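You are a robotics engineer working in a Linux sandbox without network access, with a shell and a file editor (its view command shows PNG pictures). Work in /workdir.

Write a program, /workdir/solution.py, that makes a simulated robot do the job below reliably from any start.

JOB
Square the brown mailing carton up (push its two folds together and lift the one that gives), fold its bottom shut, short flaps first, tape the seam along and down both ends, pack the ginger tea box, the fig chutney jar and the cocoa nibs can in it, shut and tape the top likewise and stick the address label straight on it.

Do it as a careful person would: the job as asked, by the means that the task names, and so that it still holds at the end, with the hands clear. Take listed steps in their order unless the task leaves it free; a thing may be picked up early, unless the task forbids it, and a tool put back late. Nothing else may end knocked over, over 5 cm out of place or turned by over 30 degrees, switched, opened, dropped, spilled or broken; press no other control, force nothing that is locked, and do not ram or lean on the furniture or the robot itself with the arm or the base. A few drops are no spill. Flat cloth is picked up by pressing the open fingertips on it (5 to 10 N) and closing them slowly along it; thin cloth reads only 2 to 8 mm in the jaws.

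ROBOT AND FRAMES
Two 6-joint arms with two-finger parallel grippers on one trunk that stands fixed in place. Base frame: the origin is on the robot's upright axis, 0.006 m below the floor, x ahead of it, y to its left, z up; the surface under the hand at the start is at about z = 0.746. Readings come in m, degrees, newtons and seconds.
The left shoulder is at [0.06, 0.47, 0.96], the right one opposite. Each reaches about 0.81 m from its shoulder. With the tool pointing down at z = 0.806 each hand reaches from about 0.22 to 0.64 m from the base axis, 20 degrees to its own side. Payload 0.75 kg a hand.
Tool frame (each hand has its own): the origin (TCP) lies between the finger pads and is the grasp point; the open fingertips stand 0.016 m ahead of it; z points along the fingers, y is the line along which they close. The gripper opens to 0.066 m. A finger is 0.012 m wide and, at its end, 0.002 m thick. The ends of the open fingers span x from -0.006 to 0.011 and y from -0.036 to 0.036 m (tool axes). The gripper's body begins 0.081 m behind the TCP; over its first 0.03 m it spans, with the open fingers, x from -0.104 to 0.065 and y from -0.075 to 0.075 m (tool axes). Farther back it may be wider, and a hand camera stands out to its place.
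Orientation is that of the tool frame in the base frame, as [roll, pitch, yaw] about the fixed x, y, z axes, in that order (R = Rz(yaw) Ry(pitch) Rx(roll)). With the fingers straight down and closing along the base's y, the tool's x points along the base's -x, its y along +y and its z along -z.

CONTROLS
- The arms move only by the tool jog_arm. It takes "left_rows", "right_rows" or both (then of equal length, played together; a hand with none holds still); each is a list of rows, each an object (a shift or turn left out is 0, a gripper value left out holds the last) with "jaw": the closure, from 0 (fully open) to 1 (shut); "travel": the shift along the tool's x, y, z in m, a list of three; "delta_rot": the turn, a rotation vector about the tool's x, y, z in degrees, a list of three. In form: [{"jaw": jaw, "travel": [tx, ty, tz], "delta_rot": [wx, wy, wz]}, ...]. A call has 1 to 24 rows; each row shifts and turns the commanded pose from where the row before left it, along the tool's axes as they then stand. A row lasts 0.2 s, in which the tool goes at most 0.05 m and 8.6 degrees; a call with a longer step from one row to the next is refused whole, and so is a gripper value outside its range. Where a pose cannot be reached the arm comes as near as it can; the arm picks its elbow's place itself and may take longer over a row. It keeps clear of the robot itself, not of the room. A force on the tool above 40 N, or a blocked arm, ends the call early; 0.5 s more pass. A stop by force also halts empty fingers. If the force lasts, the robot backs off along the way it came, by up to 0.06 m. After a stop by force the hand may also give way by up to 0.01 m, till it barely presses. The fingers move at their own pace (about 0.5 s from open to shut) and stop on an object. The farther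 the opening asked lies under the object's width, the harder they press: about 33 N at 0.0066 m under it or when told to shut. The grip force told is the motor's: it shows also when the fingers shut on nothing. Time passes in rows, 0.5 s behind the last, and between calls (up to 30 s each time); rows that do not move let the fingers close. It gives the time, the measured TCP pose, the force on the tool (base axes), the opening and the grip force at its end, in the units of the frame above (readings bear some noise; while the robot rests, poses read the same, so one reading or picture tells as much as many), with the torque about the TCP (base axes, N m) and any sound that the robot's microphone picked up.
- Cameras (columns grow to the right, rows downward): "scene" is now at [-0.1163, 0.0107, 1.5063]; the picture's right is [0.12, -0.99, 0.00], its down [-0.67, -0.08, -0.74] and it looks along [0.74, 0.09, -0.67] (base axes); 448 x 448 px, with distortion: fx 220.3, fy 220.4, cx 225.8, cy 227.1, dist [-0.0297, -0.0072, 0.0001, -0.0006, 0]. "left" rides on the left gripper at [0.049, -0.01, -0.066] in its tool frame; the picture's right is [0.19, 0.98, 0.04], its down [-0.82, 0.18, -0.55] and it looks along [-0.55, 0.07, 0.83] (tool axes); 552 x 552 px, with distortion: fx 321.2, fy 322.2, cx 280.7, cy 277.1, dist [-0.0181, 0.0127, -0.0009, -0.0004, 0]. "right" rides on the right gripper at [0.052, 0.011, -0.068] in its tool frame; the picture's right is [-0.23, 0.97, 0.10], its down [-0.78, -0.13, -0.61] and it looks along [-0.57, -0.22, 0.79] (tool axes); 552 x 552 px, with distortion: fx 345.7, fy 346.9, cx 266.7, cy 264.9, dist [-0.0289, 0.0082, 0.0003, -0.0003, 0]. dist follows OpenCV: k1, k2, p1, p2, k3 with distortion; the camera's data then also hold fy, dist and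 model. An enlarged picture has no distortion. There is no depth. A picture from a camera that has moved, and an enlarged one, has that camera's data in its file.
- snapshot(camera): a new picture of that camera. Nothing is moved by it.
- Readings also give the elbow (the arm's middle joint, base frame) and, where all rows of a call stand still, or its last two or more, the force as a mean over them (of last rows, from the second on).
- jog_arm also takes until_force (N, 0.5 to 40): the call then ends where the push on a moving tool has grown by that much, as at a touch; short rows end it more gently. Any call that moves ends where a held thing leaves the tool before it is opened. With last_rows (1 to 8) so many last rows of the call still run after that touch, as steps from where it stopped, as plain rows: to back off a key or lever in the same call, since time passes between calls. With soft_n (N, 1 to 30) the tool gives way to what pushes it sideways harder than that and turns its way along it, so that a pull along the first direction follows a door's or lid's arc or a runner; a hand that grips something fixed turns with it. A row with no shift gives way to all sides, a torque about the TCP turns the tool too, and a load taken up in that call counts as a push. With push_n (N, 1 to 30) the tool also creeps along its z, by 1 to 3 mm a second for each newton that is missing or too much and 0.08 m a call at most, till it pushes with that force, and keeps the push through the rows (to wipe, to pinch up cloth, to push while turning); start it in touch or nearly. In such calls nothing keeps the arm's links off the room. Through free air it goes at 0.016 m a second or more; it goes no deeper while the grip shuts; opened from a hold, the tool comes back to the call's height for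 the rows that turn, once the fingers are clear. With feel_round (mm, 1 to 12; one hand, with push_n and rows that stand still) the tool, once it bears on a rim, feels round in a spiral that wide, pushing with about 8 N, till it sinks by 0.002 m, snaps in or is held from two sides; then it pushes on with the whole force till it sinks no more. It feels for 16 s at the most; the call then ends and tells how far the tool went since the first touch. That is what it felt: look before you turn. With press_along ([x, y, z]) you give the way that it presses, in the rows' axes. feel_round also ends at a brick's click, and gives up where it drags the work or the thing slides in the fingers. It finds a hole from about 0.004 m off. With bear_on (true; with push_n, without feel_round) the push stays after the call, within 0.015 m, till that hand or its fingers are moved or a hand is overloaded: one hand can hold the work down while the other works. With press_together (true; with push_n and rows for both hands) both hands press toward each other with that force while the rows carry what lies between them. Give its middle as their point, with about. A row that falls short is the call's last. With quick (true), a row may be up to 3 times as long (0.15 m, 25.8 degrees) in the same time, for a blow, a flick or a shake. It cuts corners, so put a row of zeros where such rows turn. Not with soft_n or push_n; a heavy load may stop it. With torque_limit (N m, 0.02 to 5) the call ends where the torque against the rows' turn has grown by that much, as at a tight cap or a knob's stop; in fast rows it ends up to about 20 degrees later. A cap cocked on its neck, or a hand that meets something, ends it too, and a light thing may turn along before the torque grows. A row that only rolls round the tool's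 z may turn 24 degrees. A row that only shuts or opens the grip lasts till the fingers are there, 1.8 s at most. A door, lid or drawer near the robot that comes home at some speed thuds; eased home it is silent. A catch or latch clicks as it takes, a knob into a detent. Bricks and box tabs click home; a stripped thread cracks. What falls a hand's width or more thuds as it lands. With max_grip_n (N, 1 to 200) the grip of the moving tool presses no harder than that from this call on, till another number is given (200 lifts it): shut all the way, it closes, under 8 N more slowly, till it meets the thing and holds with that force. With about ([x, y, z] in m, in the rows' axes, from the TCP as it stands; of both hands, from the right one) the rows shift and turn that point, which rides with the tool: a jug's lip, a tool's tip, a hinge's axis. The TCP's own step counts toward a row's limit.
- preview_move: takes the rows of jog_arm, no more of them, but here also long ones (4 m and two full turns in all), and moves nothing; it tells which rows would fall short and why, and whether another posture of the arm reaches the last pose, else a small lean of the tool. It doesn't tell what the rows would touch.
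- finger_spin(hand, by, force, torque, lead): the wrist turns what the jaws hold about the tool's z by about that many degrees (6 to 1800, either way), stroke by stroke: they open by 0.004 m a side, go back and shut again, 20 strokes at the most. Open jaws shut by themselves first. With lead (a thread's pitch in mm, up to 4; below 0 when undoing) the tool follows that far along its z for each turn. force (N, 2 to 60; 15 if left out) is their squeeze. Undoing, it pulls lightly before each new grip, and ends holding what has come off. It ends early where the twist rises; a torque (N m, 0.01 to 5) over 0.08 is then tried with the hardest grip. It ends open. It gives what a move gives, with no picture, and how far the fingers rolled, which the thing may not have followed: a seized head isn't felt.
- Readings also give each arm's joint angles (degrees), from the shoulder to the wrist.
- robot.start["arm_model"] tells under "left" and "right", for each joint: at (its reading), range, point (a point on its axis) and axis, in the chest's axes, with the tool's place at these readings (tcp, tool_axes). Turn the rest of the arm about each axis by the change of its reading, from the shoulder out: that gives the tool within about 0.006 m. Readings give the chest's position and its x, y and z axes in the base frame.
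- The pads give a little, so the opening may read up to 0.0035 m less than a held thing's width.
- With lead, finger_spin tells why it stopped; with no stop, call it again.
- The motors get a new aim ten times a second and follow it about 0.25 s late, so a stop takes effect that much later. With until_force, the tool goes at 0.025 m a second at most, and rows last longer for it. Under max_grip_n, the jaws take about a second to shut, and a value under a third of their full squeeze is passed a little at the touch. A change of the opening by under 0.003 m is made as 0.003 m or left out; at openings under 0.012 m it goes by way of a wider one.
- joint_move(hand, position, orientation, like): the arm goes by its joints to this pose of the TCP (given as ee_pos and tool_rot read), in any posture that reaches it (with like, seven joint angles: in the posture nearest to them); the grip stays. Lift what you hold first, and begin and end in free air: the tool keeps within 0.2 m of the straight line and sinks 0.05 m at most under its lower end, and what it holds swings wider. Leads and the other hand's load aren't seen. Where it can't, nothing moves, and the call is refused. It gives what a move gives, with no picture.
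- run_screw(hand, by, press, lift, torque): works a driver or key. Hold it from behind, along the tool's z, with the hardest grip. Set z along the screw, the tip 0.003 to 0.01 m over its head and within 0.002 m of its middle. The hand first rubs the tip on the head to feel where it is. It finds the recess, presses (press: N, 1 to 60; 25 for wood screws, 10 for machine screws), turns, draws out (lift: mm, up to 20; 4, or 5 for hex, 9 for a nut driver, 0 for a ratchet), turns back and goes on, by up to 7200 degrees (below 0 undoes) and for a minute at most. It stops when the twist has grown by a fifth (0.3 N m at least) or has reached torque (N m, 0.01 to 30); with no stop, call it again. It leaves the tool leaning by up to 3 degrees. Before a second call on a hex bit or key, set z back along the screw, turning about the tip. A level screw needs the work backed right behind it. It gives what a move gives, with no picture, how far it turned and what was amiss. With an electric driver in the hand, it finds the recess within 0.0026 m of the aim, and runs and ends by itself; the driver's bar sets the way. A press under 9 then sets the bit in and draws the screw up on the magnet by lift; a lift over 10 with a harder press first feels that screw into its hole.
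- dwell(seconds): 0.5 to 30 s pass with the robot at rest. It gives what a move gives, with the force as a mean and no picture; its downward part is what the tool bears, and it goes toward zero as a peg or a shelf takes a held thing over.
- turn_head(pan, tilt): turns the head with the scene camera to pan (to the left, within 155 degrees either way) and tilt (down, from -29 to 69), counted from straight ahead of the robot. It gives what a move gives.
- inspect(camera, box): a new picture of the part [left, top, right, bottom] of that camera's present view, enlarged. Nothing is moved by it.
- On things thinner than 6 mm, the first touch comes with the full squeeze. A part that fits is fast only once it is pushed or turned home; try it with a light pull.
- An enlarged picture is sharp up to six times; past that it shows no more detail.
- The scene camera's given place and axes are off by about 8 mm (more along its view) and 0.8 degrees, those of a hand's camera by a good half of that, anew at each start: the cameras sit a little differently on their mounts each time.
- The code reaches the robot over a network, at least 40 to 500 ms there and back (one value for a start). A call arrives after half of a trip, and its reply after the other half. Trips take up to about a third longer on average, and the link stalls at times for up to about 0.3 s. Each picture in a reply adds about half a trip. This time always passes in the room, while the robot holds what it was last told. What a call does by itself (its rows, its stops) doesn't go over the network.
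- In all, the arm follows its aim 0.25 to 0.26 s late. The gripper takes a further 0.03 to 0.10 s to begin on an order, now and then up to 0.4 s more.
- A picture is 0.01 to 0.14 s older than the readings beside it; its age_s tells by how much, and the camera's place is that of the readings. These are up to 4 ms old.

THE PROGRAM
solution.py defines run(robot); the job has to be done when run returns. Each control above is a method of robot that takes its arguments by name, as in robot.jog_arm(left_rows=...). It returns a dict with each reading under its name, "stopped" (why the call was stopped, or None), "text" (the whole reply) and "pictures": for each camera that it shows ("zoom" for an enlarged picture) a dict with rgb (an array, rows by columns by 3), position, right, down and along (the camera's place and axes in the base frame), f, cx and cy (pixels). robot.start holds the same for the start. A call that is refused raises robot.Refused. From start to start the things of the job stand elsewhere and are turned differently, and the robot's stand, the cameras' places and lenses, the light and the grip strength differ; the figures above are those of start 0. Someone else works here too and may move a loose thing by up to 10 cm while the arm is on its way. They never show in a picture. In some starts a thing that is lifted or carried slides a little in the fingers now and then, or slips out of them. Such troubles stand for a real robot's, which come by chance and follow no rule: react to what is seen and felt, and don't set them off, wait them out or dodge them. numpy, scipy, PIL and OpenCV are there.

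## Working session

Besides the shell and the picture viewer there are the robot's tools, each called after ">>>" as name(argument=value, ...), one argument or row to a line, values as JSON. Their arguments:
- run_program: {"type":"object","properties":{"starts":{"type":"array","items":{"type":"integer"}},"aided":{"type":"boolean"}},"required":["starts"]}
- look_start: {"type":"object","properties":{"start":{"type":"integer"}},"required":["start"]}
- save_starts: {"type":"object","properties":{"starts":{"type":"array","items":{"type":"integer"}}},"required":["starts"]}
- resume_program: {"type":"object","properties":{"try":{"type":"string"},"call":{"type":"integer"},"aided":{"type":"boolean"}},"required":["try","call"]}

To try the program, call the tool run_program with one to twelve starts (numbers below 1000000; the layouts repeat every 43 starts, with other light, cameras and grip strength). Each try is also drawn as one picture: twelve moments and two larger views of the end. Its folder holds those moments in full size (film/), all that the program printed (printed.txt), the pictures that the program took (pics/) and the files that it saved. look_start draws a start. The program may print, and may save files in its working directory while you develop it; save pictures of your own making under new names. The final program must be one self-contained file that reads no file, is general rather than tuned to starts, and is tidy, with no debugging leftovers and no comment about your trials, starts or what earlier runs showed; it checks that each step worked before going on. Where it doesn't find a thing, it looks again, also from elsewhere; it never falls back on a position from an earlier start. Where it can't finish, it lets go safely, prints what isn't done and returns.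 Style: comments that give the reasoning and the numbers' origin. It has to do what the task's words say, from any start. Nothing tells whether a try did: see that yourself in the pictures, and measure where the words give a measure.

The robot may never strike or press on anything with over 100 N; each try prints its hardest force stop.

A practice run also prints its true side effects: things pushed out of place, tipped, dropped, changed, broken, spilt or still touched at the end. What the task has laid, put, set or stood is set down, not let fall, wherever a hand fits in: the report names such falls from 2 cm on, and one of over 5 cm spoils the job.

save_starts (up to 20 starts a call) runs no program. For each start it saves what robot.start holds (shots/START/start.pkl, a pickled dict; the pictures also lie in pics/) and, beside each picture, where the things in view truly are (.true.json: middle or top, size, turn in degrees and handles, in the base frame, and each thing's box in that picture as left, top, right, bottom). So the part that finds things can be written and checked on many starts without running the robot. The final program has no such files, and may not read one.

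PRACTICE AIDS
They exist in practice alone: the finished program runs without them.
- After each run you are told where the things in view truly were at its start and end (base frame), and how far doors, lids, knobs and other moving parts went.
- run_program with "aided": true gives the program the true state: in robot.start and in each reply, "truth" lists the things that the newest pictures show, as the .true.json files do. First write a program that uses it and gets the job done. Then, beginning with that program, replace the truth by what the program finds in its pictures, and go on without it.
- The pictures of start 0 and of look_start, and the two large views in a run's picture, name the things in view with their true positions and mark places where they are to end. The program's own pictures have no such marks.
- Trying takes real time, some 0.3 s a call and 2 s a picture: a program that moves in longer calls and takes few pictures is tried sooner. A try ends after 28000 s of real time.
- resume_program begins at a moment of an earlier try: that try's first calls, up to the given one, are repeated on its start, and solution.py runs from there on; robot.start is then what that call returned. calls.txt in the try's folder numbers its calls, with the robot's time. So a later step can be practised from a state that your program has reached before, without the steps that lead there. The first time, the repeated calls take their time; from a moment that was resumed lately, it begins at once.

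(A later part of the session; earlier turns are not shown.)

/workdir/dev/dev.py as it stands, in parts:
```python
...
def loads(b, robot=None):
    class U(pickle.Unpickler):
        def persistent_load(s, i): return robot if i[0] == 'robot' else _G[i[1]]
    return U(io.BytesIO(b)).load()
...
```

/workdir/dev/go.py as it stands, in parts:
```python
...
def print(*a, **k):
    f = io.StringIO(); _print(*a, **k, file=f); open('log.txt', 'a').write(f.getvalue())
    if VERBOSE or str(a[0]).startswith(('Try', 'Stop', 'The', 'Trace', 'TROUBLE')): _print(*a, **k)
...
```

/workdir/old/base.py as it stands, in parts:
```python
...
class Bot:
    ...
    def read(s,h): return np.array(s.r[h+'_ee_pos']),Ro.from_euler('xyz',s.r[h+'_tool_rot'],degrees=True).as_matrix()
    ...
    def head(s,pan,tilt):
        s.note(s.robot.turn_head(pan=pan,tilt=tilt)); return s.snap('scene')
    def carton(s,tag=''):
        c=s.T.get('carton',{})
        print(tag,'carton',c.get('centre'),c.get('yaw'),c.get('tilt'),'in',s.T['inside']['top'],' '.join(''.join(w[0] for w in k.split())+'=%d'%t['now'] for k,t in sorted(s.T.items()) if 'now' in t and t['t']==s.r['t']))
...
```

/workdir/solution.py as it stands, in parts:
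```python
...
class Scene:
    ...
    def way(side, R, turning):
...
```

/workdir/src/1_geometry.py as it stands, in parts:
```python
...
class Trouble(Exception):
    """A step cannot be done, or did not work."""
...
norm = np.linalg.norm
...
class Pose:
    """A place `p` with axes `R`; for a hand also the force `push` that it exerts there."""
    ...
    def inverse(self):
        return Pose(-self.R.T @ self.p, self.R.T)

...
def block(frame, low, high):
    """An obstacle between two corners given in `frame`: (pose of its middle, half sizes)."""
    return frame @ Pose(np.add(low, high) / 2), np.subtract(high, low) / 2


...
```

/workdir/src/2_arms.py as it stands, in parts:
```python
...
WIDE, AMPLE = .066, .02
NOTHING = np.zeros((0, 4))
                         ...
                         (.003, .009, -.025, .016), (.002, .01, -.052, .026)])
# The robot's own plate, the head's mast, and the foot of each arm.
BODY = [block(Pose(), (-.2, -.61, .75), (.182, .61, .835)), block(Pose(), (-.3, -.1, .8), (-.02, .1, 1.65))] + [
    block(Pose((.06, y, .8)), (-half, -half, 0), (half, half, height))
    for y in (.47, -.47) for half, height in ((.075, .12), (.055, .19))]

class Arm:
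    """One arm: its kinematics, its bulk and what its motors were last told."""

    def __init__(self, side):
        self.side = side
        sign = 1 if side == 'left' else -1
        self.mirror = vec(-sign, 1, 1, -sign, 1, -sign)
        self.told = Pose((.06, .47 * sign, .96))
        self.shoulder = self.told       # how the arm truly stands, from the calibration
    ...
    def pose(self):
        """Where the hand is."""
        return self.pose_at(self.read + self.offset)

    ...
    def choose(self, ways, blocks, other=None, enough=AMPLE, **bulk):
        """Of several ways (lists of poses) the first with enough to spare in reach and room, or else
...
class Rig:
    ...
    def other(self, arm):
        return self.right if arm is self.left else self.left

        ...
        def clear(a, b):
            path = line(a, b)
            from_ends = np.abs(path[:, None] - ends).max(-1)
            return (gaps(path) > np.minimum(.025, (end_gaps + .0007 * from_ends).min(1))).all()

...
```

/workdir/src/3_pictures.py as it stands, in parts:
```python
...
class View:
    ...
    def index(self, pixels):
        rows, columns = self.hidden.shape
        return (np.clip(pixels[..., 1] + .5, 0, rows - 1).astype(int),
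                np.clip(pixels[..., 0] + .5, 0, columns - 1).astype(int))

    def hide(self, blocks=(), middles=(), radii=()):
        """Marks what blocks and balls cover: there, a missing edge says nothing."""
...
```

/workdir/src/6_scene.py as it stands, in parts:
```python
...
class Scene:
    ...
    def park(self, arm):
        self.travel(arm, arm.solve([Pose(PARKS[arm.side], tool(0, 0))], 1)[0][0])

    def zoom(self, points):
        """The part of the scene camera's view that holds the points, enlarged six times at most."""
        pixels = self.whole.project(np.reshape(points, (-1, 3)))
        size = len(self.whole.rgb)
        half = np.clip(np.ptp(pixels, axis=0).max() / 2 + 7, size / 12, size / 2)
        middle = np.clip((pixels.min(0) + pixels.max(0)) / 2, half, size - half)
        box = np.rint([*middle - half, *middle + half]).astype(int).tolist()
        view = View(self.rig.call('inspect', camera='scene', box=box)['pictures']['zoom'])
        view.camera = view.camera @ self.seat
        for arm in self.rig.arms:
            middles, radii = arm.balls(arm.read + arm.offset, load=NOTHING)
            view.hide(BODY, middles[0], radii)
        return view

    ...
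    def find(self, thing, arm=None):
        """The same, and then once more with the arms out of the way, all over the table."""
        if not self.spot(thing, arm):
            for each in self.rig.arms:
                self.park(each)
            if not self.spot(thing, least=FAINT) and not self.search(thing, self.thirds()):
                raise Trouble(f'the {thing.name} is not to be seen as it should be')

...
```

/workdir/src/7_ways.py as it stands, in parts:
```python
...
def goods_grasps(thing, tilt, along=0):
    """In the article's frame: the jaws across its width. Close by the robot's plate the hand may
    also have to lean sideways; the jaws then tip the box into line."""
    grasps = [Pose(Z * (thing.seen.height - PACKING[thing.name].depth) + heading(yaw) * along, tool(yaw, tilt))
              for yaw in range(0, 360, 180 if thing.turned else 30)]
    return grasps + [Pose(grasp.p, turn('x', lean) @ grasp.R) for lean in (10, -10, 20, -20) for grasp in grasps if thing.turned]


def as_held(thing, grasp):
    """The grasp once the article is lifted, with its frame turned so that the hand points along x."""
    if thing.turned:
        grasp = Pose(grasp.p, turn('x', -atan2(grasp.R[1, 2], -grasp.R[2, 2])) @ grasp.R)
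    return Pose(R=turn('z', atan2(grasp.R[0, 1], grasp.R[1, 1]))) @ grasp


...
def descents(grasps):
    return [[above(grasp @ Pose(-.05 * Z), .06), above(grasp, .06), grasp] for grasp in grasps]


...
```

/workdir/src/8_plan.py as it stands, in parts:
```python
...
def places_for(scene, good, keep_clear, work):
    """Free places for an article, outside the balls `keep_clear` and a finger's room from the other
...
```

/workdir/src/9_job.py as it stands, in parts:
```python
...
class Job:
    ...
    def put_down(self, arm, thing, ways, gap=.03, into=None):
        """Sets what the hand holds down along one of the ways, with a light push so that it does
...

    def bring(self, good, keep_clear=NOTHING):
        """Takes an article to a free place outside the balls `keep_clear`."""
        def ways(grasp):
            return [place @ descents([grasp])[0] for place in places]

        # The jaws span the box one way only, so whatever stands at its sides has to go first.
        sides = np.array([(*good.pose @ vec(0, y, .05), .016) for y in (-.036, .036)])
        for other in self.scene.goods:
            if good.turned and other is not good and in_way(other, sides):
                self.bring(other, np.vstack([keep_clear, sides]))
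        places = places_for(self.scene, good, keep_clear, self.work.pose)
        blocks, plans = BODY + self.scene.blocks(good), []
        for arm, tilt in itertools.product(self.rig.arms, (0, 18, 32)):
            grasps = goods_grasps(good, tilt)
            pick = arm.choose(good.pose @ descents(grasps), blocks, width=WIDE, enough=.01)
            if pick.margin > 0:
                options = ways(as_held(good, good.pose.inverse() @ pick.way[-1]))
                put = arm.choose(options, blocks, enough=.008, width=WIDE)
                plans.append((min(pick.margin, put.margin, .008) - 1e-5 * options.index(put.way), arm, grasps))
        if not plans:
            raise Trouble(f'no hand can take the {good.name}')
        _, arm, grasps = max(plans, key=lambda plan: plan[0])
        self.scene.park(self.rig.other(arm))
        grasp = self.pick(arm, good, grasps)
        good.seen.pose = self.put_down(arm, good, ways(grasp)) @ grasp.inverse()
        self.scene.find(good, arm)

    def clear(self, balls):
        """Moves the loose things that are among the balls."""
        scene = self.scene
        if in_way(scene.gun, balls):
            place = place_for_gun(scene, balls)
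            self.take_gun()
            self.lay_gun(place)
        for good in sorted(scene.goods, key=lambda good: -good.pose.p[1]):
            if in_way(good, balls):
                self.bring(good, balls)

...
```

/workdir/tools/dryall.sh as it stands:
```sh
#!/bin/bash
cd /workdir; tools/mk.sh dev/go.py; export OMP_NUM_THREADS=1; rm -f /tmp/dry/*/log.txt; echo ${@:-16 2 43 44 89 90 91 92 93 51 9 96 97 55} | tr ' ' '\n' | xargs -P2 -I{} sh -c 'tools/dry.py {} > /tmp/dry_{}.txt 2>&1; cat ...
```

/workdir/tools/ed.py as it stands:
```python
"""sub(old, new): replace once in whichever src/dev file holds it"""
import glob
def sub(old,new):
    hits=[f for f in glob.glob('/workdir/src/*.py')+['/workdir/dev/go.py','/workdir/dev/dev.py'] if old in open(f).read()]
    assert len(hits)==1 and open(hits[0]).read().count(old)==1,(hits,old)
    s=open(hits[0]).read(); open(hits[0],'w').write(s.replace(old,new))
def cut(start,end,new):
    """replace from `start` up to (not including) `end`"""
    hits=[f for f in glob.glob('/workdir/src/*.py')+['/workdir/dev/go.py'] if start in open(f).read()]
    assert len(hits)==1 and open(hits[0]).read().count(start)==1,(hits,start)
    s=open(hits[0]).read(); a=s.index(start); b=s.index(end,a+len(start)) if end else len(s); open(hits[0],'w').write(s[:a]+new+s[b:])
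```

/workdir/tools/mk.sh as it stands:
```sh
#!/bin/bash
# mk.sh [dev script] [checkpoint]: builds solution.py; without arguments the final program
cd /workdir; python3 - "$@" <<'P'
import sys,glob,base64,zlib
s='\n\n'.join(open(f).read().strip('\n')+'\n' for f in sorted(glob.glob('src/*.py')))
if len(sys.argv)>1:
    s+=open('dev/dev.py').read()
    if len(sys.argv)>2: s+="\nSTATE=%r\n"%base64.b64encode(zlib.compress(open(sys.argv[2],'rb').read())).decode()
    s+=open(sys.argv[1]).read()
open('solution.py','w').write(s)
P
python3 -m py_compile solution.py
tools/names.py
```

```bash
cd /workdir && cat > /tmp/e.py <<'E'
import sys; sys.path.insert(0,'tools')
from ed import *
cut('''    def bring(self''','''    def clear(self''','''    def bring(self, good, keep_clear=NOTHING, waiting=()):
        """Takes an article to a free place outside the balls `keep_clear`. If it is hemmed in, it
        has to wait till its nearest neighbour is gone."""
        def ways(grasp):
            return [place @ descents([grasp])[0] for place in places]

        def distance(other):
            return 1 if other in (good, *waiting) else norm(other.pose.p - good.pose.p)

        places = places_for(self.scene, good, keep_clear, self.work.pose)
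        blocks, plans = BODY + self.scene.blocks(good), [(-1, None, None)]
        for arm, tilt in itertools.product(self.rig.arms, (0, 18, 32)):
            grasps = goods_grasps(good, tilt)
            pick = arm.choose(good.pose @ descents(grasps), blocks, width=WIDE, enough=.01)
            if pick.margin > 0 and places:
                options = ways(as_held(good, good.pose.inverse() @ pick.way[-1]))
                put = arm.choose(options, blocks, enough=.008, width=WIDE)
                plans.append((min(pick.margin, put.margin, .008) - 1e-5 * options.index(put.way), arm, grasps))
        margin, arm, grasps = max(plans, key=lambda plan: plan[0])
        neighbour = min(self.scene.goods, key=distance)
        if margin < .002 and distance(neighbour) < .12:
            self.bring(neighbour, np.vstack([keep_clear, (*good.pose.p, .09)]), (good, *waiting))
            return self.bring(good, keep_clear, waiting)
        if arm is None:
            raise Trouble(f'no hand can take the {good.name}')
        self.scene.park(self.rig.other(arm))
        grasp = self.pick(arm, good, grasps)
        good.seen.pose = self.put_down(arm, good, ways(grasp)) @ grasp.inverse()
        self.scene.find(good, arm)

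''')
E
python3 /tmp/e.py; cat > /tmp/a.py <<'E'
import sys,glob; sys.path.insert(0,'tools')
from lab import *
for st in (86,94,95):
    job,n,T,k=loads(open(glob.glob(f'runs/092_start{st}/ck01_*.pkl')[0],'rb').read(),None)
    print(st, job.scene.carton.pose.p)
E
OMP_NUM_THREADS=1 python3 /tmp/a.py; cat tools/dry.py | head -60; time tools/dryall.sh
```

```text
86 [ 0.4825 -0.1154  0.7468]
94 [ 0.4328 -0.2844  0.7402]
95 [ 0.4805 -0.1998  0.7461]
#!/usr/bin/env python3
# dry run of solution.py against a kinematic stub: dry.py [start ...]
import sys,pickle,json,numpy as np,os,glob,cv2,time
from scipy.spatial.transform import Rotation as Ro
def load(path='/workdir/solution.py'):
    G={'__name__':'solution'}; exec(compile(open(path).read(),path,'exec'),G); G['DRY']=True; return G
def survey(st):
    f=sorted(glob.glob(f'/workdir/runs/*_start{st}/survey.pkl')); return pickle.load(open(f[-1],'rb')) if f else None
def axes(p): return np.column_stack([p['right'],p['down'],p['along']])
def Kof(p): return np.array([[p['f'],0,p['cx']],[0,p['f'],p['cy']],[0,0,1]])
class Stub:
    class Refused(Exception): pass
    def __init__(s,G,st):
        s.st=st; s.G=G; s.start=S=pickle.load(open(f'/workdir/shots/{st}/start.pkl','rb')); s.D=survey(st)
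        s.truth=list(s.D['T0'].values()) if s.D else json.load(open(f'/workdir/shots/{st}/pics/000_scene.true.json'))['things']
        S['truth']=s.truth
        s.arm={h:G['Arm'](h) for h in('left','right')}; s.t=0; s.pics=0; s.calls=0
        s.q={h:np.delete(S[h+'_joint angles'],2)*a.mirror for h,a in s.arm.items()}; s.w={h:.066 for h in s.arm}
        s.cmd={h:a.pose_at(s.q[h]) for h,a in s.arm.items()}
    def reply(s,**k):
        s.calls+=1; s.t+=.3; r=dict(text='taken heard rip snap',stopped=None,t=round(s.t,1),**k)
        for h,a in s.arm.items():
            q=s.q[h]-a.lag(s.q[h],np.zeros(3)); r[h+'_joint angles']=np.insert(q*a.mirror,2,0).tolist(); r[h+'_grip_width']=s.w[h]; r[h+'_ee_pos']=a.pose_at(q).p.tolist(); r[h+'_force']=[0,0,0]
        return r
    def set(s,h,pose,like):
        a=s.arm[h]; S=[a.solve([pose],b)[0][0] for b in(1,-1)]; s.cmd[h]=pose
        s.q[h]=min(S,key=lambda q:np.abs(q-like).max())
        if np.linalg.norm(a.pose_at(s.q[h]).p-pose.p)>.001: print('STUB out of reach',h,pose.p)
    def joint_move(s,hand,position,orientation,like):
        json.dumps([position,orientation,like]); s.t+=1
        s.set(hand,s.G['Pose'](position,Ro.from_euler('xyz',orientation,degrees=True).as_matrix()),np.delete(like,2)*s.arm[hand].mirror); return s.reply()
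    def jog_arm(s,**kw):
        json.dumps(kw); n=set()
        for h in s.arm:
            for r in kw.get(h+'_rows',[]):
                n.add(len(kw[h+'_rows'])); t,w=np.array(r.get('travel',[0,0,0.])),np.array(r.get('delta_rot',[0,0,0.]))
                if np.linalg.norm(t)>.05 or np.linalg.norm(w)>8.6: raise s.Refused('row too long')
                s.set(h,s.cmd[h]@s.G['Pose'](t,s.G['twist'](w)),s.q[h])
                if 'jaw' in r: s.w[h]=.066*(1-r['jaw'])
        assert len(n)==1 and 1<=max(n)<=24; s.t+=.2*max(n)+.5; return s.reply()
    def dwell(s,seconds): s.t+=seconds; return s.reply()
    def turn_head(s,pan,tilt): return s.reply()
    def snapshot(s,camera):
        s.pics+=1; return s.reply(pictures={camera:s.D['scene'] if s.D and camera=='scene' else s.start['pictures'][camera]},truth=s.truth)
    def inspect(s,camera,box):
        json.dumps(box); s.pics+=1
        if not s.D: return s.reply(pictures={'zoom':s.start['pictures']['scene']},truth=s.truth)
        if camera!='scene':
            h,q,p=min((e for e in s.D['hand'] if e[0]==camera),key=lambda e:np.abs(e[1]-s.q[camera]).max())
            r=s.reply(pictures={'zoom':p},truth=s.truth)
            if np.abs(q-s.q[camera]).max()<8: r[h+'_joint angles']=np.insert(q*s.arm[h].mirror,2,0).tolist()
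            return r
        return s.reply(pictures={'zoom':synth(s.D,box)},truth=s.truth)
def synth(D,box):
    c=D['scene']; l,t,r,b=box; k=448/max(r-l,b-t)
    p=dict(position=c['position'],right=c['right'],down=c['down'],along=c['along'],f=c['f']*k,cx=(c['cx']+.5-l)*k-.5,cy=(c['cy']+.5-t)*k-.5)
    out=np.zeros((448,448,3),np.uint8)
    for q in [c]+D['over']+D['tiles']:
        H=Kof(p)@axes(p).T@axes(q)@np.linalg.inv(Kof(q)); k=q['f']/p['f']
        im=cv2.GaussianBlur(q['rgb'],(0,0),.45*k) if k>1.5 else q['rgb']
== dry 2: 276 calls, 13 pics, sim 871 s, cpu 14 s
== dry 16: 278 calls, 13 pics, sim 885 s, cpu 15 s
TROUBLE n=1 square_up make_room clear place_for_gun: there is no free place for the tape gun
== dry 43: 1 calls, 1 pics, sim 0 s, cpu 5 s
TROUBLE n=1 square_up make_room clear place_for_gun: there is no free place for the tape gun
== dry 44: 1 calls, 1 pics, sim 0 s, cpu 7 s
TROUBLE n=1 square_up make_room clear place_for_gun: there is no free place for the tape gun
== dry 89: 1 calls, 1 pics, sim 0 s, cpu 8 s
TROUBLE n=1 square_up make_room clear place_for_gun: there is no free place for the tape gun
== dry 91: 1 calls, 1 pics, sim 0 s, cpu 7 s
== dry 90: 282 calls, 13 pics, sim 895 s, cpu 14 s
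== dry 92: 279 calls, 13 pics, sim 853 s, cpu 12 s
== dry 93: 258 calls, 13 pics, sim 812 s, cpu 12 s
== dry 51: 271 calls, 13 pics, sim 820 s, cpu 13 s
== dry 9: 293 calls, 13 pics, sim 909 s, cpu 15 s
TROUBLE n=1 square_up make_room clear place_for_gun: there is no free place for the tape gun
== dry 97: 1 calls, 1 pics, sim 0 s, cpu 7 s
== dry 96: 299 calls, 13 pics, sim 944 s, cpu 18 s
== dry 55: 281 calls, 13 pics, sim 870 s, cpu 14 s
real	1m26.618s
user	2m41.394s
sys	0m1.394s
```

```bash
cd /workdir && cat > /tmp/e.py <<'E'
import sys; sys.path.insert(0,'tools')
from ed import *
cut('''# The robot's own plate, the head''','''class Arm:''','''# The robot's own plate with the foot of each arm on it, and then the mast of its head.
BASE = [block(Pose(), (-.2, -.61, .75), (.182, .61, .835))] + [
    block(Pose((.06, y, .8)), (-half, -half, 0), (half, half, height))
    for y in (.47, -.47) for half, height in ((.075, .12), (.055, .19))]
BODY = BASE + [block(Pose(), (-.3, -.1, .8), (-.02, .1, 1.65))]


''')
sub('view.hide(BODY, middles[0], radii)','view.hide(BASE, middles[0], radii)')
E
python3 /tmp/e.py; grep -n "BODY" src/[345]*.py; time tools/dryall.sh
```

```text
== dry 2: 268 calls, 13 pics, sim 836 s, cpu 11 s
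== dry 16: 267 calls, 13 pics, sim 859 s, cpu 14 s
== dry 43: 299 calls, 14 pics, sim 935 s, cpu 17 s
== dry 44: 292 calls, 14 pics, sim 917 s, cpu 14 s
== dry 90: 277 calls, 13 pics, sim 896 s, cpu 15 s
== dry 89: 302 calls, 14 pics, sim 946 s, cpu 16 s
== dry 91: 276 calls, 14 pics, sim 873 s, cpu 13 s
== dry 92: 279 calls, 13 pics, sim 853 s, cpu 12 s
== dry 93: 258 calls, 13 pics, sim 812 s, cpu 11 s
== dry 51: 272 calls, 13 pics, sim 828 s, cpu 12 s
== dry 9: 297 calls, 13 pics, sim 927 s, cpu 14 s
== dry 96: 288 calls, 13 pics, sim 907 s, cpu 14 s
== dry 55: 272 calls, 13 pics, sim 836 s, cpu 12 s
== dry 97: 290 calls, 14 pics, sim 910 s, cpu 13 s
real	1m37.147s
user	3m9.415s
sys	0m1.220s
```

>>> run_program(
  starts=[86,92,93,96,98,99,100,101,102,103],
  aided=true,
)

```text
start 86: the program ran to its end; ended at 678 s after 303 calls; force stops 0; side effects: none; picture: runs/099_start86/film.png
truly, at the start (base frame, m): brown mailing carton middle [0.482, -0.117, 0.747], turned -112.0 degrees; ginger tea box middle [0.352, 0.154, 0.776], turned -26.0 degrees; brown mailing carton inside top [0.44, -0.101, 0.824], turned -112.0 degrees; fig chutney jar middle [0.478, 0.081, 0.779], turned -93.0 degrees; cocoa nibs can middle [0.447, 0.244, 0.783], turned -76.0 degrees; address label middle [0.584, 0.161, 0.821], turned -112.0 degrees; brown mailing carton front bottom flap middle [0.399, -0.084, 0.747], turned to 0.0 degrees (shut 90.0, open 0.0); brown mailing carton back bottom flap middle [0.343, -0.223, 0.757], turned to 0.0 degrees (shut 90.0, open 0.0); brown mailing carton left bottom flap middle [0.416, -0.053, 0.754], turned to 0.0 degrees (shut 90.0, open 0.0); brown mailing carton back wall middle [0.426, -0.256, 0.757],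 turned to 178.0 degrees (shut 90.0, open 0.0); brown mailing carton left wall middle [0.495, -0.085, 0.754], turned to 2.0 degrees (shut 90.0, open 0.0); label feeder middle [0.608, 0.151, 0.783], turned -112.0 degrees; brown mailing carton left top flap middle [0.574, -0.116, 0.754], turned to 0.0 degrees (shut 90.0, open 0.0); brown mailing carton front top flap middle [0.564, -0.15, 0.747], turned to 0.0 degrees (shut 90.0, open 0.0); brown mailing carton back top flap middle [0.508, -0.289, 0.757], turned to 0.0 degrees (shut 90.0, open 0.0)
truly, at the end (base frame, m): brown mailing carton middle [0.484, -0.111, 0.747], turned -110.0 degrees; ginger tea box middle [0.36, 0.367, 0.776], turned 70.0 degrees; brown mailing carton inside top [0.442, -0.096, 0.824], turned -110.0 degrees; fig chutney jar middle [0.338, 0.262, 0.779], turned 37.0 degrees; cocoa nibs can middle [0.447, 0.244, 0.783], turned -76.0 degrees; address label middle [0.584, 0.161, 0.821], turned -112.0 degrees; brown mailing carton left wall middle [0.495, -0.078, 0.754], turned to 2.0 degrees (shut 90.0, open 0.0); brown mailing carton left top flap middle [0.575, -0.106, 0.754], turned to 0.0 degrees (shut 90.0, open 0.0); brown mailing carton front top flap middle [0.567, -0.141, 0.747], turned to 0.0 degrees (shut 90.0, open 0.0); brown mailing carton left bottom flap middle [0.415, -0.049, 0.754], turned to 0.0 degrees (shut 90.0, open 0.0); brown mailing carton front bottom flap middle [0.4, -0.081, 0.747], turned to 0.0 degrees (shut 90.0, open 0.0); brown mailing carton back wall middle [0.433, -0.252, 0.757], turned to 178.0 degrees (shut 90.0, open 0.0); brown mailing carton back top flap middle [0.517, -0.282, 0.757], turned to 0.0 degrees (shut 90.0, open 0.0); brown mailing carton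 back bottom flap middle [0.35, -0.223, 0.757], turned to 0.0 degrees (shut 90.0, open 0.0); brown mailing carton right bottom flap middle [0.342, -0.257, 0.75], turned to -0.0 degrees (shut 90.0, open 0.0); carton leaflet middle [0.768, -0.208, 0.878], turned -87.0 degrees
truly, parts that move: brown mailing carton front bottom flap turns from 90 (shut) to 0 (open) degrees: 0 at the start, 0 to 0 on the way, 0 at the end; brown mailing carton back bottom flap turns from 90 (shut) to 0 (open) degrees: 0 at the start, 0 to 0 on the way, 0 at the end; brown mailing carton left bottom flap turns from 90 (shut) to 0 (open) degrees: 0 at the start, 0 to 0 on the way, 0 at the end; brown mailing carton back wall turns from 90 (shut) to 0 (open) degrees: 178 at the start, 178 to 178 on the way, 178 at the end; brown mailing carton left wall turns from 90 (shut) to 0 (open) degrees: 2 at the start, 2 to 2 on the way, 2 at the end; brown mailing carton left top flap turns from 90 (shut) to 0 (open) degrees: 0 at the start, 0 to 0 on the way, 0 at the end; brown mailing carton front top flap turns from 90 (shut) to 0 (open) degrees: 0 at the start, 0 to 0 on the way, 0 at the end; brown mailing carton back top flap turns from 90 (shut) to 0 (open) degrees: 0 at the start, 0 to 0 on the way, 0 at the end
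TROUBLE n=101 square_up make_room clear bring pick grip: the jaws did not close on the fig chutney jar
Trying again, as the jaws did not close on the fig chutney jar.
TROUBLE n=179 square_up make_room: the carton does not come to where it can be opened
Trying again, as the carton does not come to where it can be opened.
TROUBLE n=241 square_up make_room: the carton does not come to where it can be opened
Trying again, as the carton does not come to where it can be opened.
TROUBLE n=303 square_up make_room: the carton does not come to where it can be opened
Stopped in 1 square the carton up

start 92: the program ran to its end; ended at 537 s after 185 calls; force stops 1, the hardest at 40 N; side effects: none; picture: runs/099_start92/film.png
truly, at the start (base frame, m): brown mailing carton middle [0.374, -0.269, 0.743], turned -117.0 degrees; ginger tea box middle [0.236, -0.011, 0.77], turned -100.0 degrees; brown mailing carton inside top [0.334, -0.249, 0.82], turned -117.0 degrees; fig chutney jar middle [0.334, -0.039, 0.774], turned -111.0 degrees; cocoa nibs can middle [0.415, 0.044, 0.775], turned -113.0 degrees; address label middle [0.495, -0.046, 0.816], turned -88.0 degrees; label feeder middle [0.521, -0.045, 0.779], turned -88.0 degrees; brown mailing carton left bottom flap middle [0.314, -0.199, 0.749], turned to 0.0 degrees (shut 90.0, open 0.0); brown mailing carton back wall middle [0.307, -0.403, 0.752], turned to 178.0 degrees (shut 90.0, open 0.0); brown mailing carton back bottom flap middle [0.227, -0.363, 0.752], turned to 0.0 degrees (shut 90.0, open 0.0); brown mailing carton left wall middle [0.39, -0.237, 0.749], turned to 2.0 degrees (shut 90.0, open 0.0); brown mailing carton front bottom flap middle [0.295, -0.229, 0.743],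 turned to 0.0 degrees (shut 90.0, open 0.0); brown mailing carton back top flap middle [0.386, -0.443, 0.752], turned to 0.0 degrees (shut 90.0, open 0.0); brown mailing carton front top flap middle [0.453, -0.309, 0.743], turned to 0.0 degrees (shut 90.0, open 0.0); brown mailing carton left top flap middle [0.466, -0.275, 0.749], turned to 0.0 degrees (shut 90.0, open 0.0); carton leaflet middle [0.639, -0.461, 0.874], turned -101.0 degrees
truly, at the end (base frame, m): brown mailing carton middle [0.337, -0.218, 0.743], turned -86.0 degrees; ginger tea box middle [0.48, 0.101, 0.77], turned 54.0 degrees; brown mailing carton inside top [0.292, -0.221, 0.82], turned -86.0 degrees; fig chutney jar middle [0.553, -0.165, 0.774], turned -20.0 degrees; cocoa nibs can middle [0.462, -0.575, 0.775], turned -68.0 degrees; address label middle [0.495, -0.046, 0.816], turned -88.0 degrees; brown mailing carton left wall middle [0.334, -0.179, 0.77], turned to 18.3 degrees (shut 90.0, open 0.0); brown mailing carton back wall middle [0.346, -0.36, 0.794], turned to 161.7 degrees (shut 90.0, open 0.0); brown mailing carton left bottom flap middle [0.25, -0.184, 0.77], turned to 0.2 degrees (shut 90.0, open 0.0); brown mailing carton left top flap middle [0.419, -0.173, 0.77], turned to 0.2 degrees (shut 90.0, open 0.0); brown mailing carton back bottom flap middle [0.257, -0.366, 0.794], turned to 0.1 degrees (shut 90.0, open 0.0); brown mailing carton right bottom flap middle [0.264, -0.405, 0.767], turned to 0.0 degrees (shut 90.0, open 0.0); brown mailing carton back top flap middle [0.434, -0.354, 0.794], turned to 0.1 degrees (shut 90.0, open 0.0); label feeder middle [0.521, -0.045, 0.779], turned -88.0 degrees; brown mailing carton front bottom flap middle [0.248, -0.224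, 0.743], turned to 0.1 degrees (shut 90.0, open 0.0); brown mailing carton front top flap middle [0.425, -0.212, 0.743], turned to 0.0 degrees (shut 90.0, open 0.0)
truly, parts that move: brown mailing carton left bottom flap turns from 90 (shut) to 0 (open) degrees: 0 at the start, 0 to 1.9 on the way, 0.2 at the end; brown mailing carton back wall turns from 90 (shut) to 0 (open) degrees: 178 at the start, 45 to 178 on the way, 161.7 at the end; brown mailing carton back bottom flap turns from 90 (shut) to 0 (open) degrees: 0 at the start, 0 to 0.1 on the way, 0.1 at the end; brown mailing carton left wall turns from 90 (shut) to 0 (open) degrees: 2 at the start, 2 to 135 on the way, 18.3 at the end; brown mailing carton front bottom flap turns from 90 (shut) to 0 (open) degrees: 0 at the start, 0 to 0.1 on the way, 0.1 at the end; brown mailing carton back top flap turns from 90 (shut) to 0 (open) degrees: 0 at the start, 0 to 0.1 on the way, 0.1 at the end; brown mailing carton front top flap turns from 90 (shut) to 0 (open) degrees: 0 at the start, 0 to 0 on the way, 0 at the end; brown mailing carton left top flap turns from 90 (shut) to 0 (open) degrees: 0 at the start, 0 to 0.2 on the way, 0.2 at the end
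TROUBLE n=86 square_up make_room clear bring pick grip: the jaws did not close on the ginger tea box
Trying again, as the jaws did not close on the ginger tea box.
TROUBLE n=135 square_up make_room drag enter_carton enter travel travel travel travel _logged_play play: an arm could not follow its way
Trying again, as an arm could not follow its way.
TROUBLE n=158 square_up trace _logged_play play: a move was stopped: stopped in row 12 (right hand): the force on the tool passed its limit at 40 N (the readings are from after the stop); the commanded pose is now the measured one
Trying again, as a move was stopped: stopped in row 12 (right hand): the force on the tool passed its limit at 40 N (the readings are from after the stop); the commanded pose is now the measured one.
TROUBLE n=185 square_up expect: the carton has stayed as it was
Stopped in 1 square the carton up

start 93: the program ran to its end; ended at 1053 s after 360 calls; force stops 0; side effects: none; picture: runs/099_start93/film.png
truly, at the start (base frame, m): brown mailing carton middle [0.357, -0.229, 0.748], turned -100.0 degrees; ginger tea box middle [0.3, 0.059, 0.775], turned 54.0 degrees; brown mailing carton inside top [0.313, -0.221, 0.825], turned -100.0 degrees; fig chutney jar middle [0.397, -0.012, 0.78], turned -106.0 degrees; cocoa nibs can middle [0.397, 0.07, 0.782], turned -91.0 degrees; address label middle [0.55, 0.031, 0.822], turned -98.0 degrees; brown mailing carton back wall middle [0.332, -0.376, 0.758], turned to 178.0 degrees (shut 90.0, open 0.0); brown mailing carton back bottom flap middle [0.244, -0.362, 0.758], turned to 0.0 degrees (shut 90.0, open 0.0); brown mailing carton back top flap middle [0.419, -0.391, 0.758], turned to 0.0 degrees (shut 90.0, open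 0.0); label feeder middle [0.576, 0.028, 0.784], turned -98.0 degrees; brown mailing carton left wall middle [0.362, -0.194, 0.755], turned to 2.0 degrees (shut 90.0, open 0.0); brown mailing carton front bottom flap middle [0.269, -0.214, 0.748], turned to 0.0 degrees (shut 90.0, open 0.0); brown mailing carton front top flap middle [0.444, -0.243, 0.748], turned to 0.0 degrees (shut 90.0, open 0.0); brown mailing carton left bottom flap middle [0.279, -0.18, 0.755], turned to 0.0 degrees (shut 90.0, open 0.0); brown mailing carton left top flap middle [0.446, -0.208, 0.755], turned to 0.0 degrees (shut 90.0, open 0.0); carton leaflet middle [0.67, -0.384, 0.879], turned -108.0 degrees
truly, at the end (base frame, m): brown mailing carton middle [0.426, -0.19, 0.799], turned -74.0 degrees; ginger tea box middle [0.37, -0.234, 0.782], turned 3.0 degrees; fig chutney jar middle [0.302, -0.201, 0.785], turned 109.0 degrees; cocoa nibs can middle [0.355, -0.165, 0.789], turned -100.0 degrees; address label middle [0.337, -0.219, 0.852], turned -161.0 degrees; red tape gun middle [0.249, -0.647, 0.776], turned -4.0 degrees
truly, parts that move: brown mailing carton back wall turns from 90 (shut) to 0 (open) degrees: 178 at the start, 45 to 178 on the way, 90.1 at the end; brown mailing carton back bottom flap turns from 90 (shut) to 0 (open) degrees: 0 at the start, 0 to 90.3 on the way, 90 at the end; brown mailing carton back top flap turns from 90 (shut) to 0 (open) degrees: 0 at the start, -0.2 to 90.3 on the way, 90.2 at the end; brown mailing carton left wall turns from 90 (shut) to 0 (open) degrees: 2 at the start, 2 to 135 on the way, 89.9 at the end; brown mailing carton front bottom flap turns from 90 (shut) to 0 (open) degrees: 0 at the start, 0 to 90.3 on the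 way, 90 at the end; brown mailing carton front top flap turns from 90 (shut) to 0 (open) degrees: 0 at the start, -0.3 to 90.3 on the way, 90.2 at the end; brown mailing carton left bottom flap turns from 90 (shut) to 0 (open) degrees: 0 at the start, 0 to 94.4 on the way, 89.7 at the end; brown mailing carton left top flap turns from 90 (shut) to 0 (open) degrees: 0 at the start, 0 to 95.3 on the way, 89.9 at the end
The end

start 96: the program ran to its end; ended at 1268 s after 449 calls; force stops 1, the hardest at 40 N; side effects: none; picture: runs/099_start96/film.png
truly, at the start (base frame, m): brown mailing carton middle [0.456, -0.216, 0.75], turned -102.0 degrees; ginger tea box middle [0.284, -0.028, 0.778], turned -121.0 degrees; brown mailing carton inside top [0.412, -0.206, 0.827], turned -102.0 degrees; fig chutney jar middle [0.372, 0.014, 0.782], turned -98.0 degrees; cocoa nibs can middle [0.399, 0.091, 0.785], turned -113.0 degrees; address label middle [0.505, 0.065, 0.824], turned -98.0 degrees; label feeder middle [0.531, 0.062, 0.786], turned -98.0 degrees; brown mailing carton left bottom flap middle [0.38, -0.164, 0.757], turned to 0.0 degrees (shut 90.0, open 0.0); brown mailing carton front bottom flap middle [0.369, -0.197, 0.75], turned to 0.0 degrees (shut 90.0, open 0.0); brown mailing carton left wall middle [0.463, -0.181, 0.757], turned to 2.0 degrees (shut 90.0, open 0.0); brown mailing carton back bottom flap middle [0.338, -0.344, 0.76], turned to 0.0 degrees (shut 90.0, open 0.0); brown mailing carton back wall middle [0.425, -0.362, 0.76], turned to 178.0 degrees (shut 90.0, open 0.0); brown mailing carton left top flap middle [0.546, -0.199, 0.757], turned to 0.0 degrees (shut 90.0, open 0.0); brown mailing carton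 front top flap middle [0.543, -0.234, 0.75], turned to 0.0 degrees (shut 90.0, open 0.0); brown mailing carton back top flap middle [0.512, -0.381, 0.76], turned to 0.0 degrees (shut 90.0, open 0.0)
truly, at the end (base frame, m): brown mailing carton middle [0.427, -0.18, 0.801], turned -70.0 degrees; ginger tea box middle [0.38, -0.226, 0.784], turned -174.0 degrees; fig chutney jar middle [0.306, -0.199, 0.787], turned 89.0 degrees; cocoa nibs can middle [0.354, -0.158, 0.792], turned 4.0 degrees; address label middle [0.337, -0.215, 0.854], turned -158.0 degrees; red tape gun middle [0.41, -0.601, 0.778], turned -33.0 degrees
truly, parts that move: brown mailing carton left bottom flap turns from 90 (shut) to 0 (open) degrees: 0 at the start, 0 to 94.8 on the way, 89.7 at the end; brown mailing carton front bottom flap turns from 90 (shut) to 0 (open) degrees: 0 at the start, 0 to 90.3 on the way, 90 at the end; brown mailing carton left wall turns from 90 (shut) to 0 (open) degrees: 2 at the start, 2 to 135 on the way, 89.9 at the end; brown mailing carton back bottom flap turns from 90 (shut) to 0 (open) degrees: 0 at the start, 0 to 90.3 on the way, 90 at the end; brown mailing carton back wall turns from 90 (shut) to 0 (open) degrees: 178 at the start, 45 to 178 on the way, 90.1 at the end; brown mailing carton left top flap turns from 90 (shut) to 0 (open) degrees: 0 at the start, 0 to 90 on the way, 89.9 at the end; brown mailing carton front top flap turns from 90 (shut) to 0 (open) degrees: 0 at the start, 0 to 90.3 on the way, 90.2 at the end; brown mailing carton back top flap turns from 90 (shut) to 0 (open) degrees: 0 at the start, -0.2 to 90.3 on the way, 90.2 at the end
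TROUBLE n=115 square_up make_room drag enter_carton enter travel travel travel travel _logged_play play: an arm could not follow its way
Trying again, as an arm could not follow its way.
TROUBLE n=355 tape lay_gun put_down jaws _logged_play play: a move was stopped: stopped in row 1 (right hand): the force on the tool passed its limit at 40 N (the readings are from after the stop); the commanded pose is now the measured one
Trying again, as a move was stopped: stopped in row 1 (right hand): the force on the tool passed its limit at 40 N (the readings are from after the stop); the commanded pose is now the measured one.
The end

start 98: the program ran to its end; ended at 511 s after 188 calls; force stops 2, the hardest at 40 N; side effects: parcel back is still touched; parcel left is still touched; picture: runs/099_start98/film.png
truly, at the start (base frame, m): brown mailing carton middle [0.359, -0.319, 0.734], turned -117.0 degrees; ginger tea box middle [0.256, -0.047, 0.764], turned -100.0 degrees; brown mailing carton inside top [0.32, -0.299, 0.811], turned -117.0 degrees; fig chutney jar middle [0.384, -0.118, 0.766], turned -82.0 degrees; cocoa nibs can middle [0.393, 0.036, 0.767], turned -140.0 degrees; address label middle [0.536, -0.073, 0.808], turned -88.0 degrees; brown mailing carton back wall middle [0.291, -0.453, 0.743], turned to 178.0 degrees (shut 90.0, open 0.0); brown mailing carton back top flap middle [0.37, -0.493, 0.743], turned to 0.0 degrees (shut 90.0, open 0.0); brown mailing carton back bottom flap middle [0.212, -0.412, 0.743], turned to 0.0 degrees (shut 90.0, open 0.0); brown mailing carton left bottom flap middle [0.3, -0.249, 0.741], turned to 0.0 degrees (shut 90.0, open 0.0); brown mailing carton front top flap middle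 [0.438, -0.36, 0.734], turned to 0.0 degrees (shut 90.0, open 0.0); brown mailing carton front bottom flap middle [0.28, -0.279, 0.734], turned to 0.0 degrees (shut 90.0, open 0.0); label feeder middle [0.562, -0.072, 0.77], turned -88.0 degrees; brown mailing carton left wall middle [0.375, -0.288, 0.741], turned to 2.0 degrees (shut 90.0, open 0.0); brown mailing carton left top flap middle [0.451, -0.327, 0.741], turned to 0.0 degrees (shut 90.0, open 0.0); red tape gun middle [0.335, -0.728, 0.762], turned -10.0 degrees
truly, at the end (base frame, m): brown mailing carton middle [0.346, -0.232, 0.742], turned -94.0 degrees; ginger tea box middle [0.475, 0.098, 0.764], turned 54.0 degrees; brown mailing carton inside top [0.301, -0.235, 0.819], turned -94.0 degrees; fig chutney jar middle [0.548, -0.23, 0.766], turned 34.0 degrees; cocoa nibs can middle [0.427, -0.605, 0.767], turned 171.0 degrees; address label middle [0.536, -0.073, 0.808], turned -88.0 degrees; brown mailing carton left wall middle [0.356, -0.073, 0.807], turned to 135.0 degrees (shut 90.0, open 0.0); brown mailing carton right wall middle [0.342, -0.294, 0.794], turned to 135.0 degrees (shut 90.0, open 0.0); brown mailing carton left bottom flap middle [0.271, -0.068, 0.807], turned to 0.4 degrees (shut 90.0, open 0.0); brown mailing carton back wall middle [0.352, -0.135, 0.859], turned to 45.0 degrees (shut 90.0, open 0.0); brown mailing carton right bottom flap middle [0.258, -0.289, 0.794], turned to 0.0 degrees (shut 90.0, open 0.0); brown mailing carton left top flap middle [0.441, -0.078, 0.808], turned to -0.0 degrees (shut 90.0, open 0.0); brown mailing carton back bottom flap middle [0.263, -0.129, 0.859], turned to 0.1 degrees (shut 90.0, open 0.0); brown mailing carton right top flap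 middle [0.427, -0.3, 0.794], turned to 0.0 degrees (shut 90.0, open 0.0); brown mailing carton back top flap middle [0.441, -0.14, 0.859], turned to 0.0 degrees (shut 90.0, open 0.0); brown mailing carton front bottom flap middle [0.258, -0.227, 0.742], turned to 0.0 degrees (shut 90.0, open 0.0)
truly, parts that move: brown mailing carton back wall turns from 90 (shut) to 0 (open) degrees: 178 at the start, 45 to 178 on the way, 45 at the end; brown mailing carton back top flap turns from 90 (shut) to 0 (open) degrees: 0 at the start, 0 to 0 on the way, 0 at the end; brown mailing carton back bottom flap turns from 90 (shut) to 0 (open) degrees: 0 at the start, 0 to 0.1 on the way, 0.1 at the end; brown mailing carton left bottom flap turns from 90 (shut) to 0 (open) degrees: 0 at the start, 0 to 1.3 on the way, 0.4 at the end; brown mailing carton front top flap turns from 90 (shut) to 0 (open) degrees: 0 at the start, 0 to 0.5 on the way, 0.3 at the end; brown mailing carton front bottom flap turns from 90 (shut) to 0 (open) degrees: 0 at the start, 0 to 0.7 on the way, 0 at the end; brown mailing carton left wall turns from 90 (shut) to 0 (open) degrees: 2 at the start, 2 to 135 on the way, 135 at the end; brown mailing carton left top flap turns from 90 (shut) to 0 (open) degrees: 0 at the start, 0 to 0 on the way, -0 at the end
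TROUBLE n=125 square_up make_room drag enter_carton enter travel travel travel travel _logged_play play: an arm could not follow its way
Trying again, as an arm could not follow its way.
TROUBLE n=148 square_up trace _logged_play play: a move was stopped: stopped in row 12 (right hand): the force on the tool passed its limit at 40 N (the readings are from after the stop); the commanded pose is now the measured one
Trying again, as a move was stopped: stopped in row 12 (right hand): the force on the tool passed its limit at 40 N (the readings are from after the stop); the commanded pose is now the measured one.
TROUBLE n=173 square_up expect: the carton has stayed as it was
Trying again, as the carton has stayed as it was.
TROUBLE n=188 square_up trace _logged_play play: a move was stopped: stopped in row 12 (right hand): the force on the tool passed its limit at 40 N (the readings are from after the stop); the commanded pose is now the measured one
Stopped in 1 square the carton up

start 99: the program ran to its end; ended at 537 s after 196 calls; force stops 0; side effects: none; picture: runs/099_start99/film.png
truly, at the start (base frame, m): brown mailing carton middle [0.471, -0.221, 0.749], turned -104.0 degrees; ginger tea box middle [0.244, 0.085, 0.779], turned -78.0 degrees; brown mailing carton inside top [0.428, -0.211, 0.825], turned -104.0 degrees; fig chutney jar middle [0.371, -0.006, 0.78], turned -87.0 degrees; cocoa nibs can middle [0.335, 0.126, 0.786], turned -60.0 degrees; address label middle [0.485, 0.119, 0.822], turned -91.0 degrees; label feeder middle [0.511, 0.119, 0.784], turned -91.0 degrees; brown mailing carton left bottom flap middle [0.397, -0.167, 0.755], turned to 0.0 degrees (shut 90.0, open 0.0); brown mailing carton back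 bottom flap middle [0.349, -0.346, 0.758], turned to 0.0 degrees (shut 90.0, open 0.0); brown mailing carton front bottom flap middle [0.385, -0.2, 0.749], turned to 0.0 degrees (shut 90.0, open 0.0); brown mailing carton back wall middle [0.435, -0.367, 0.758], turned to 178.0 degrees (shut 90.0, open 0.0); brown mailing carton left wall middle [0.479, -0.187, 0.755], turned to 2.0 degrees (shut 90.0, open 0.0); brown mailing carton back top flap middle [0.522, -0.388, 0.758], turned to 0.0 degrees (shut 90.0, open 0.0); brown mailing carton left top flap middle [0.562, -0.207, 0.755], turned to 0.0 degrees (shut 90.0, open 0.0); brown mailing carton front top flap middle [0.557, -0.242, 0.749], turned to 0.0 degrees (shut 90.0, open 0.0)
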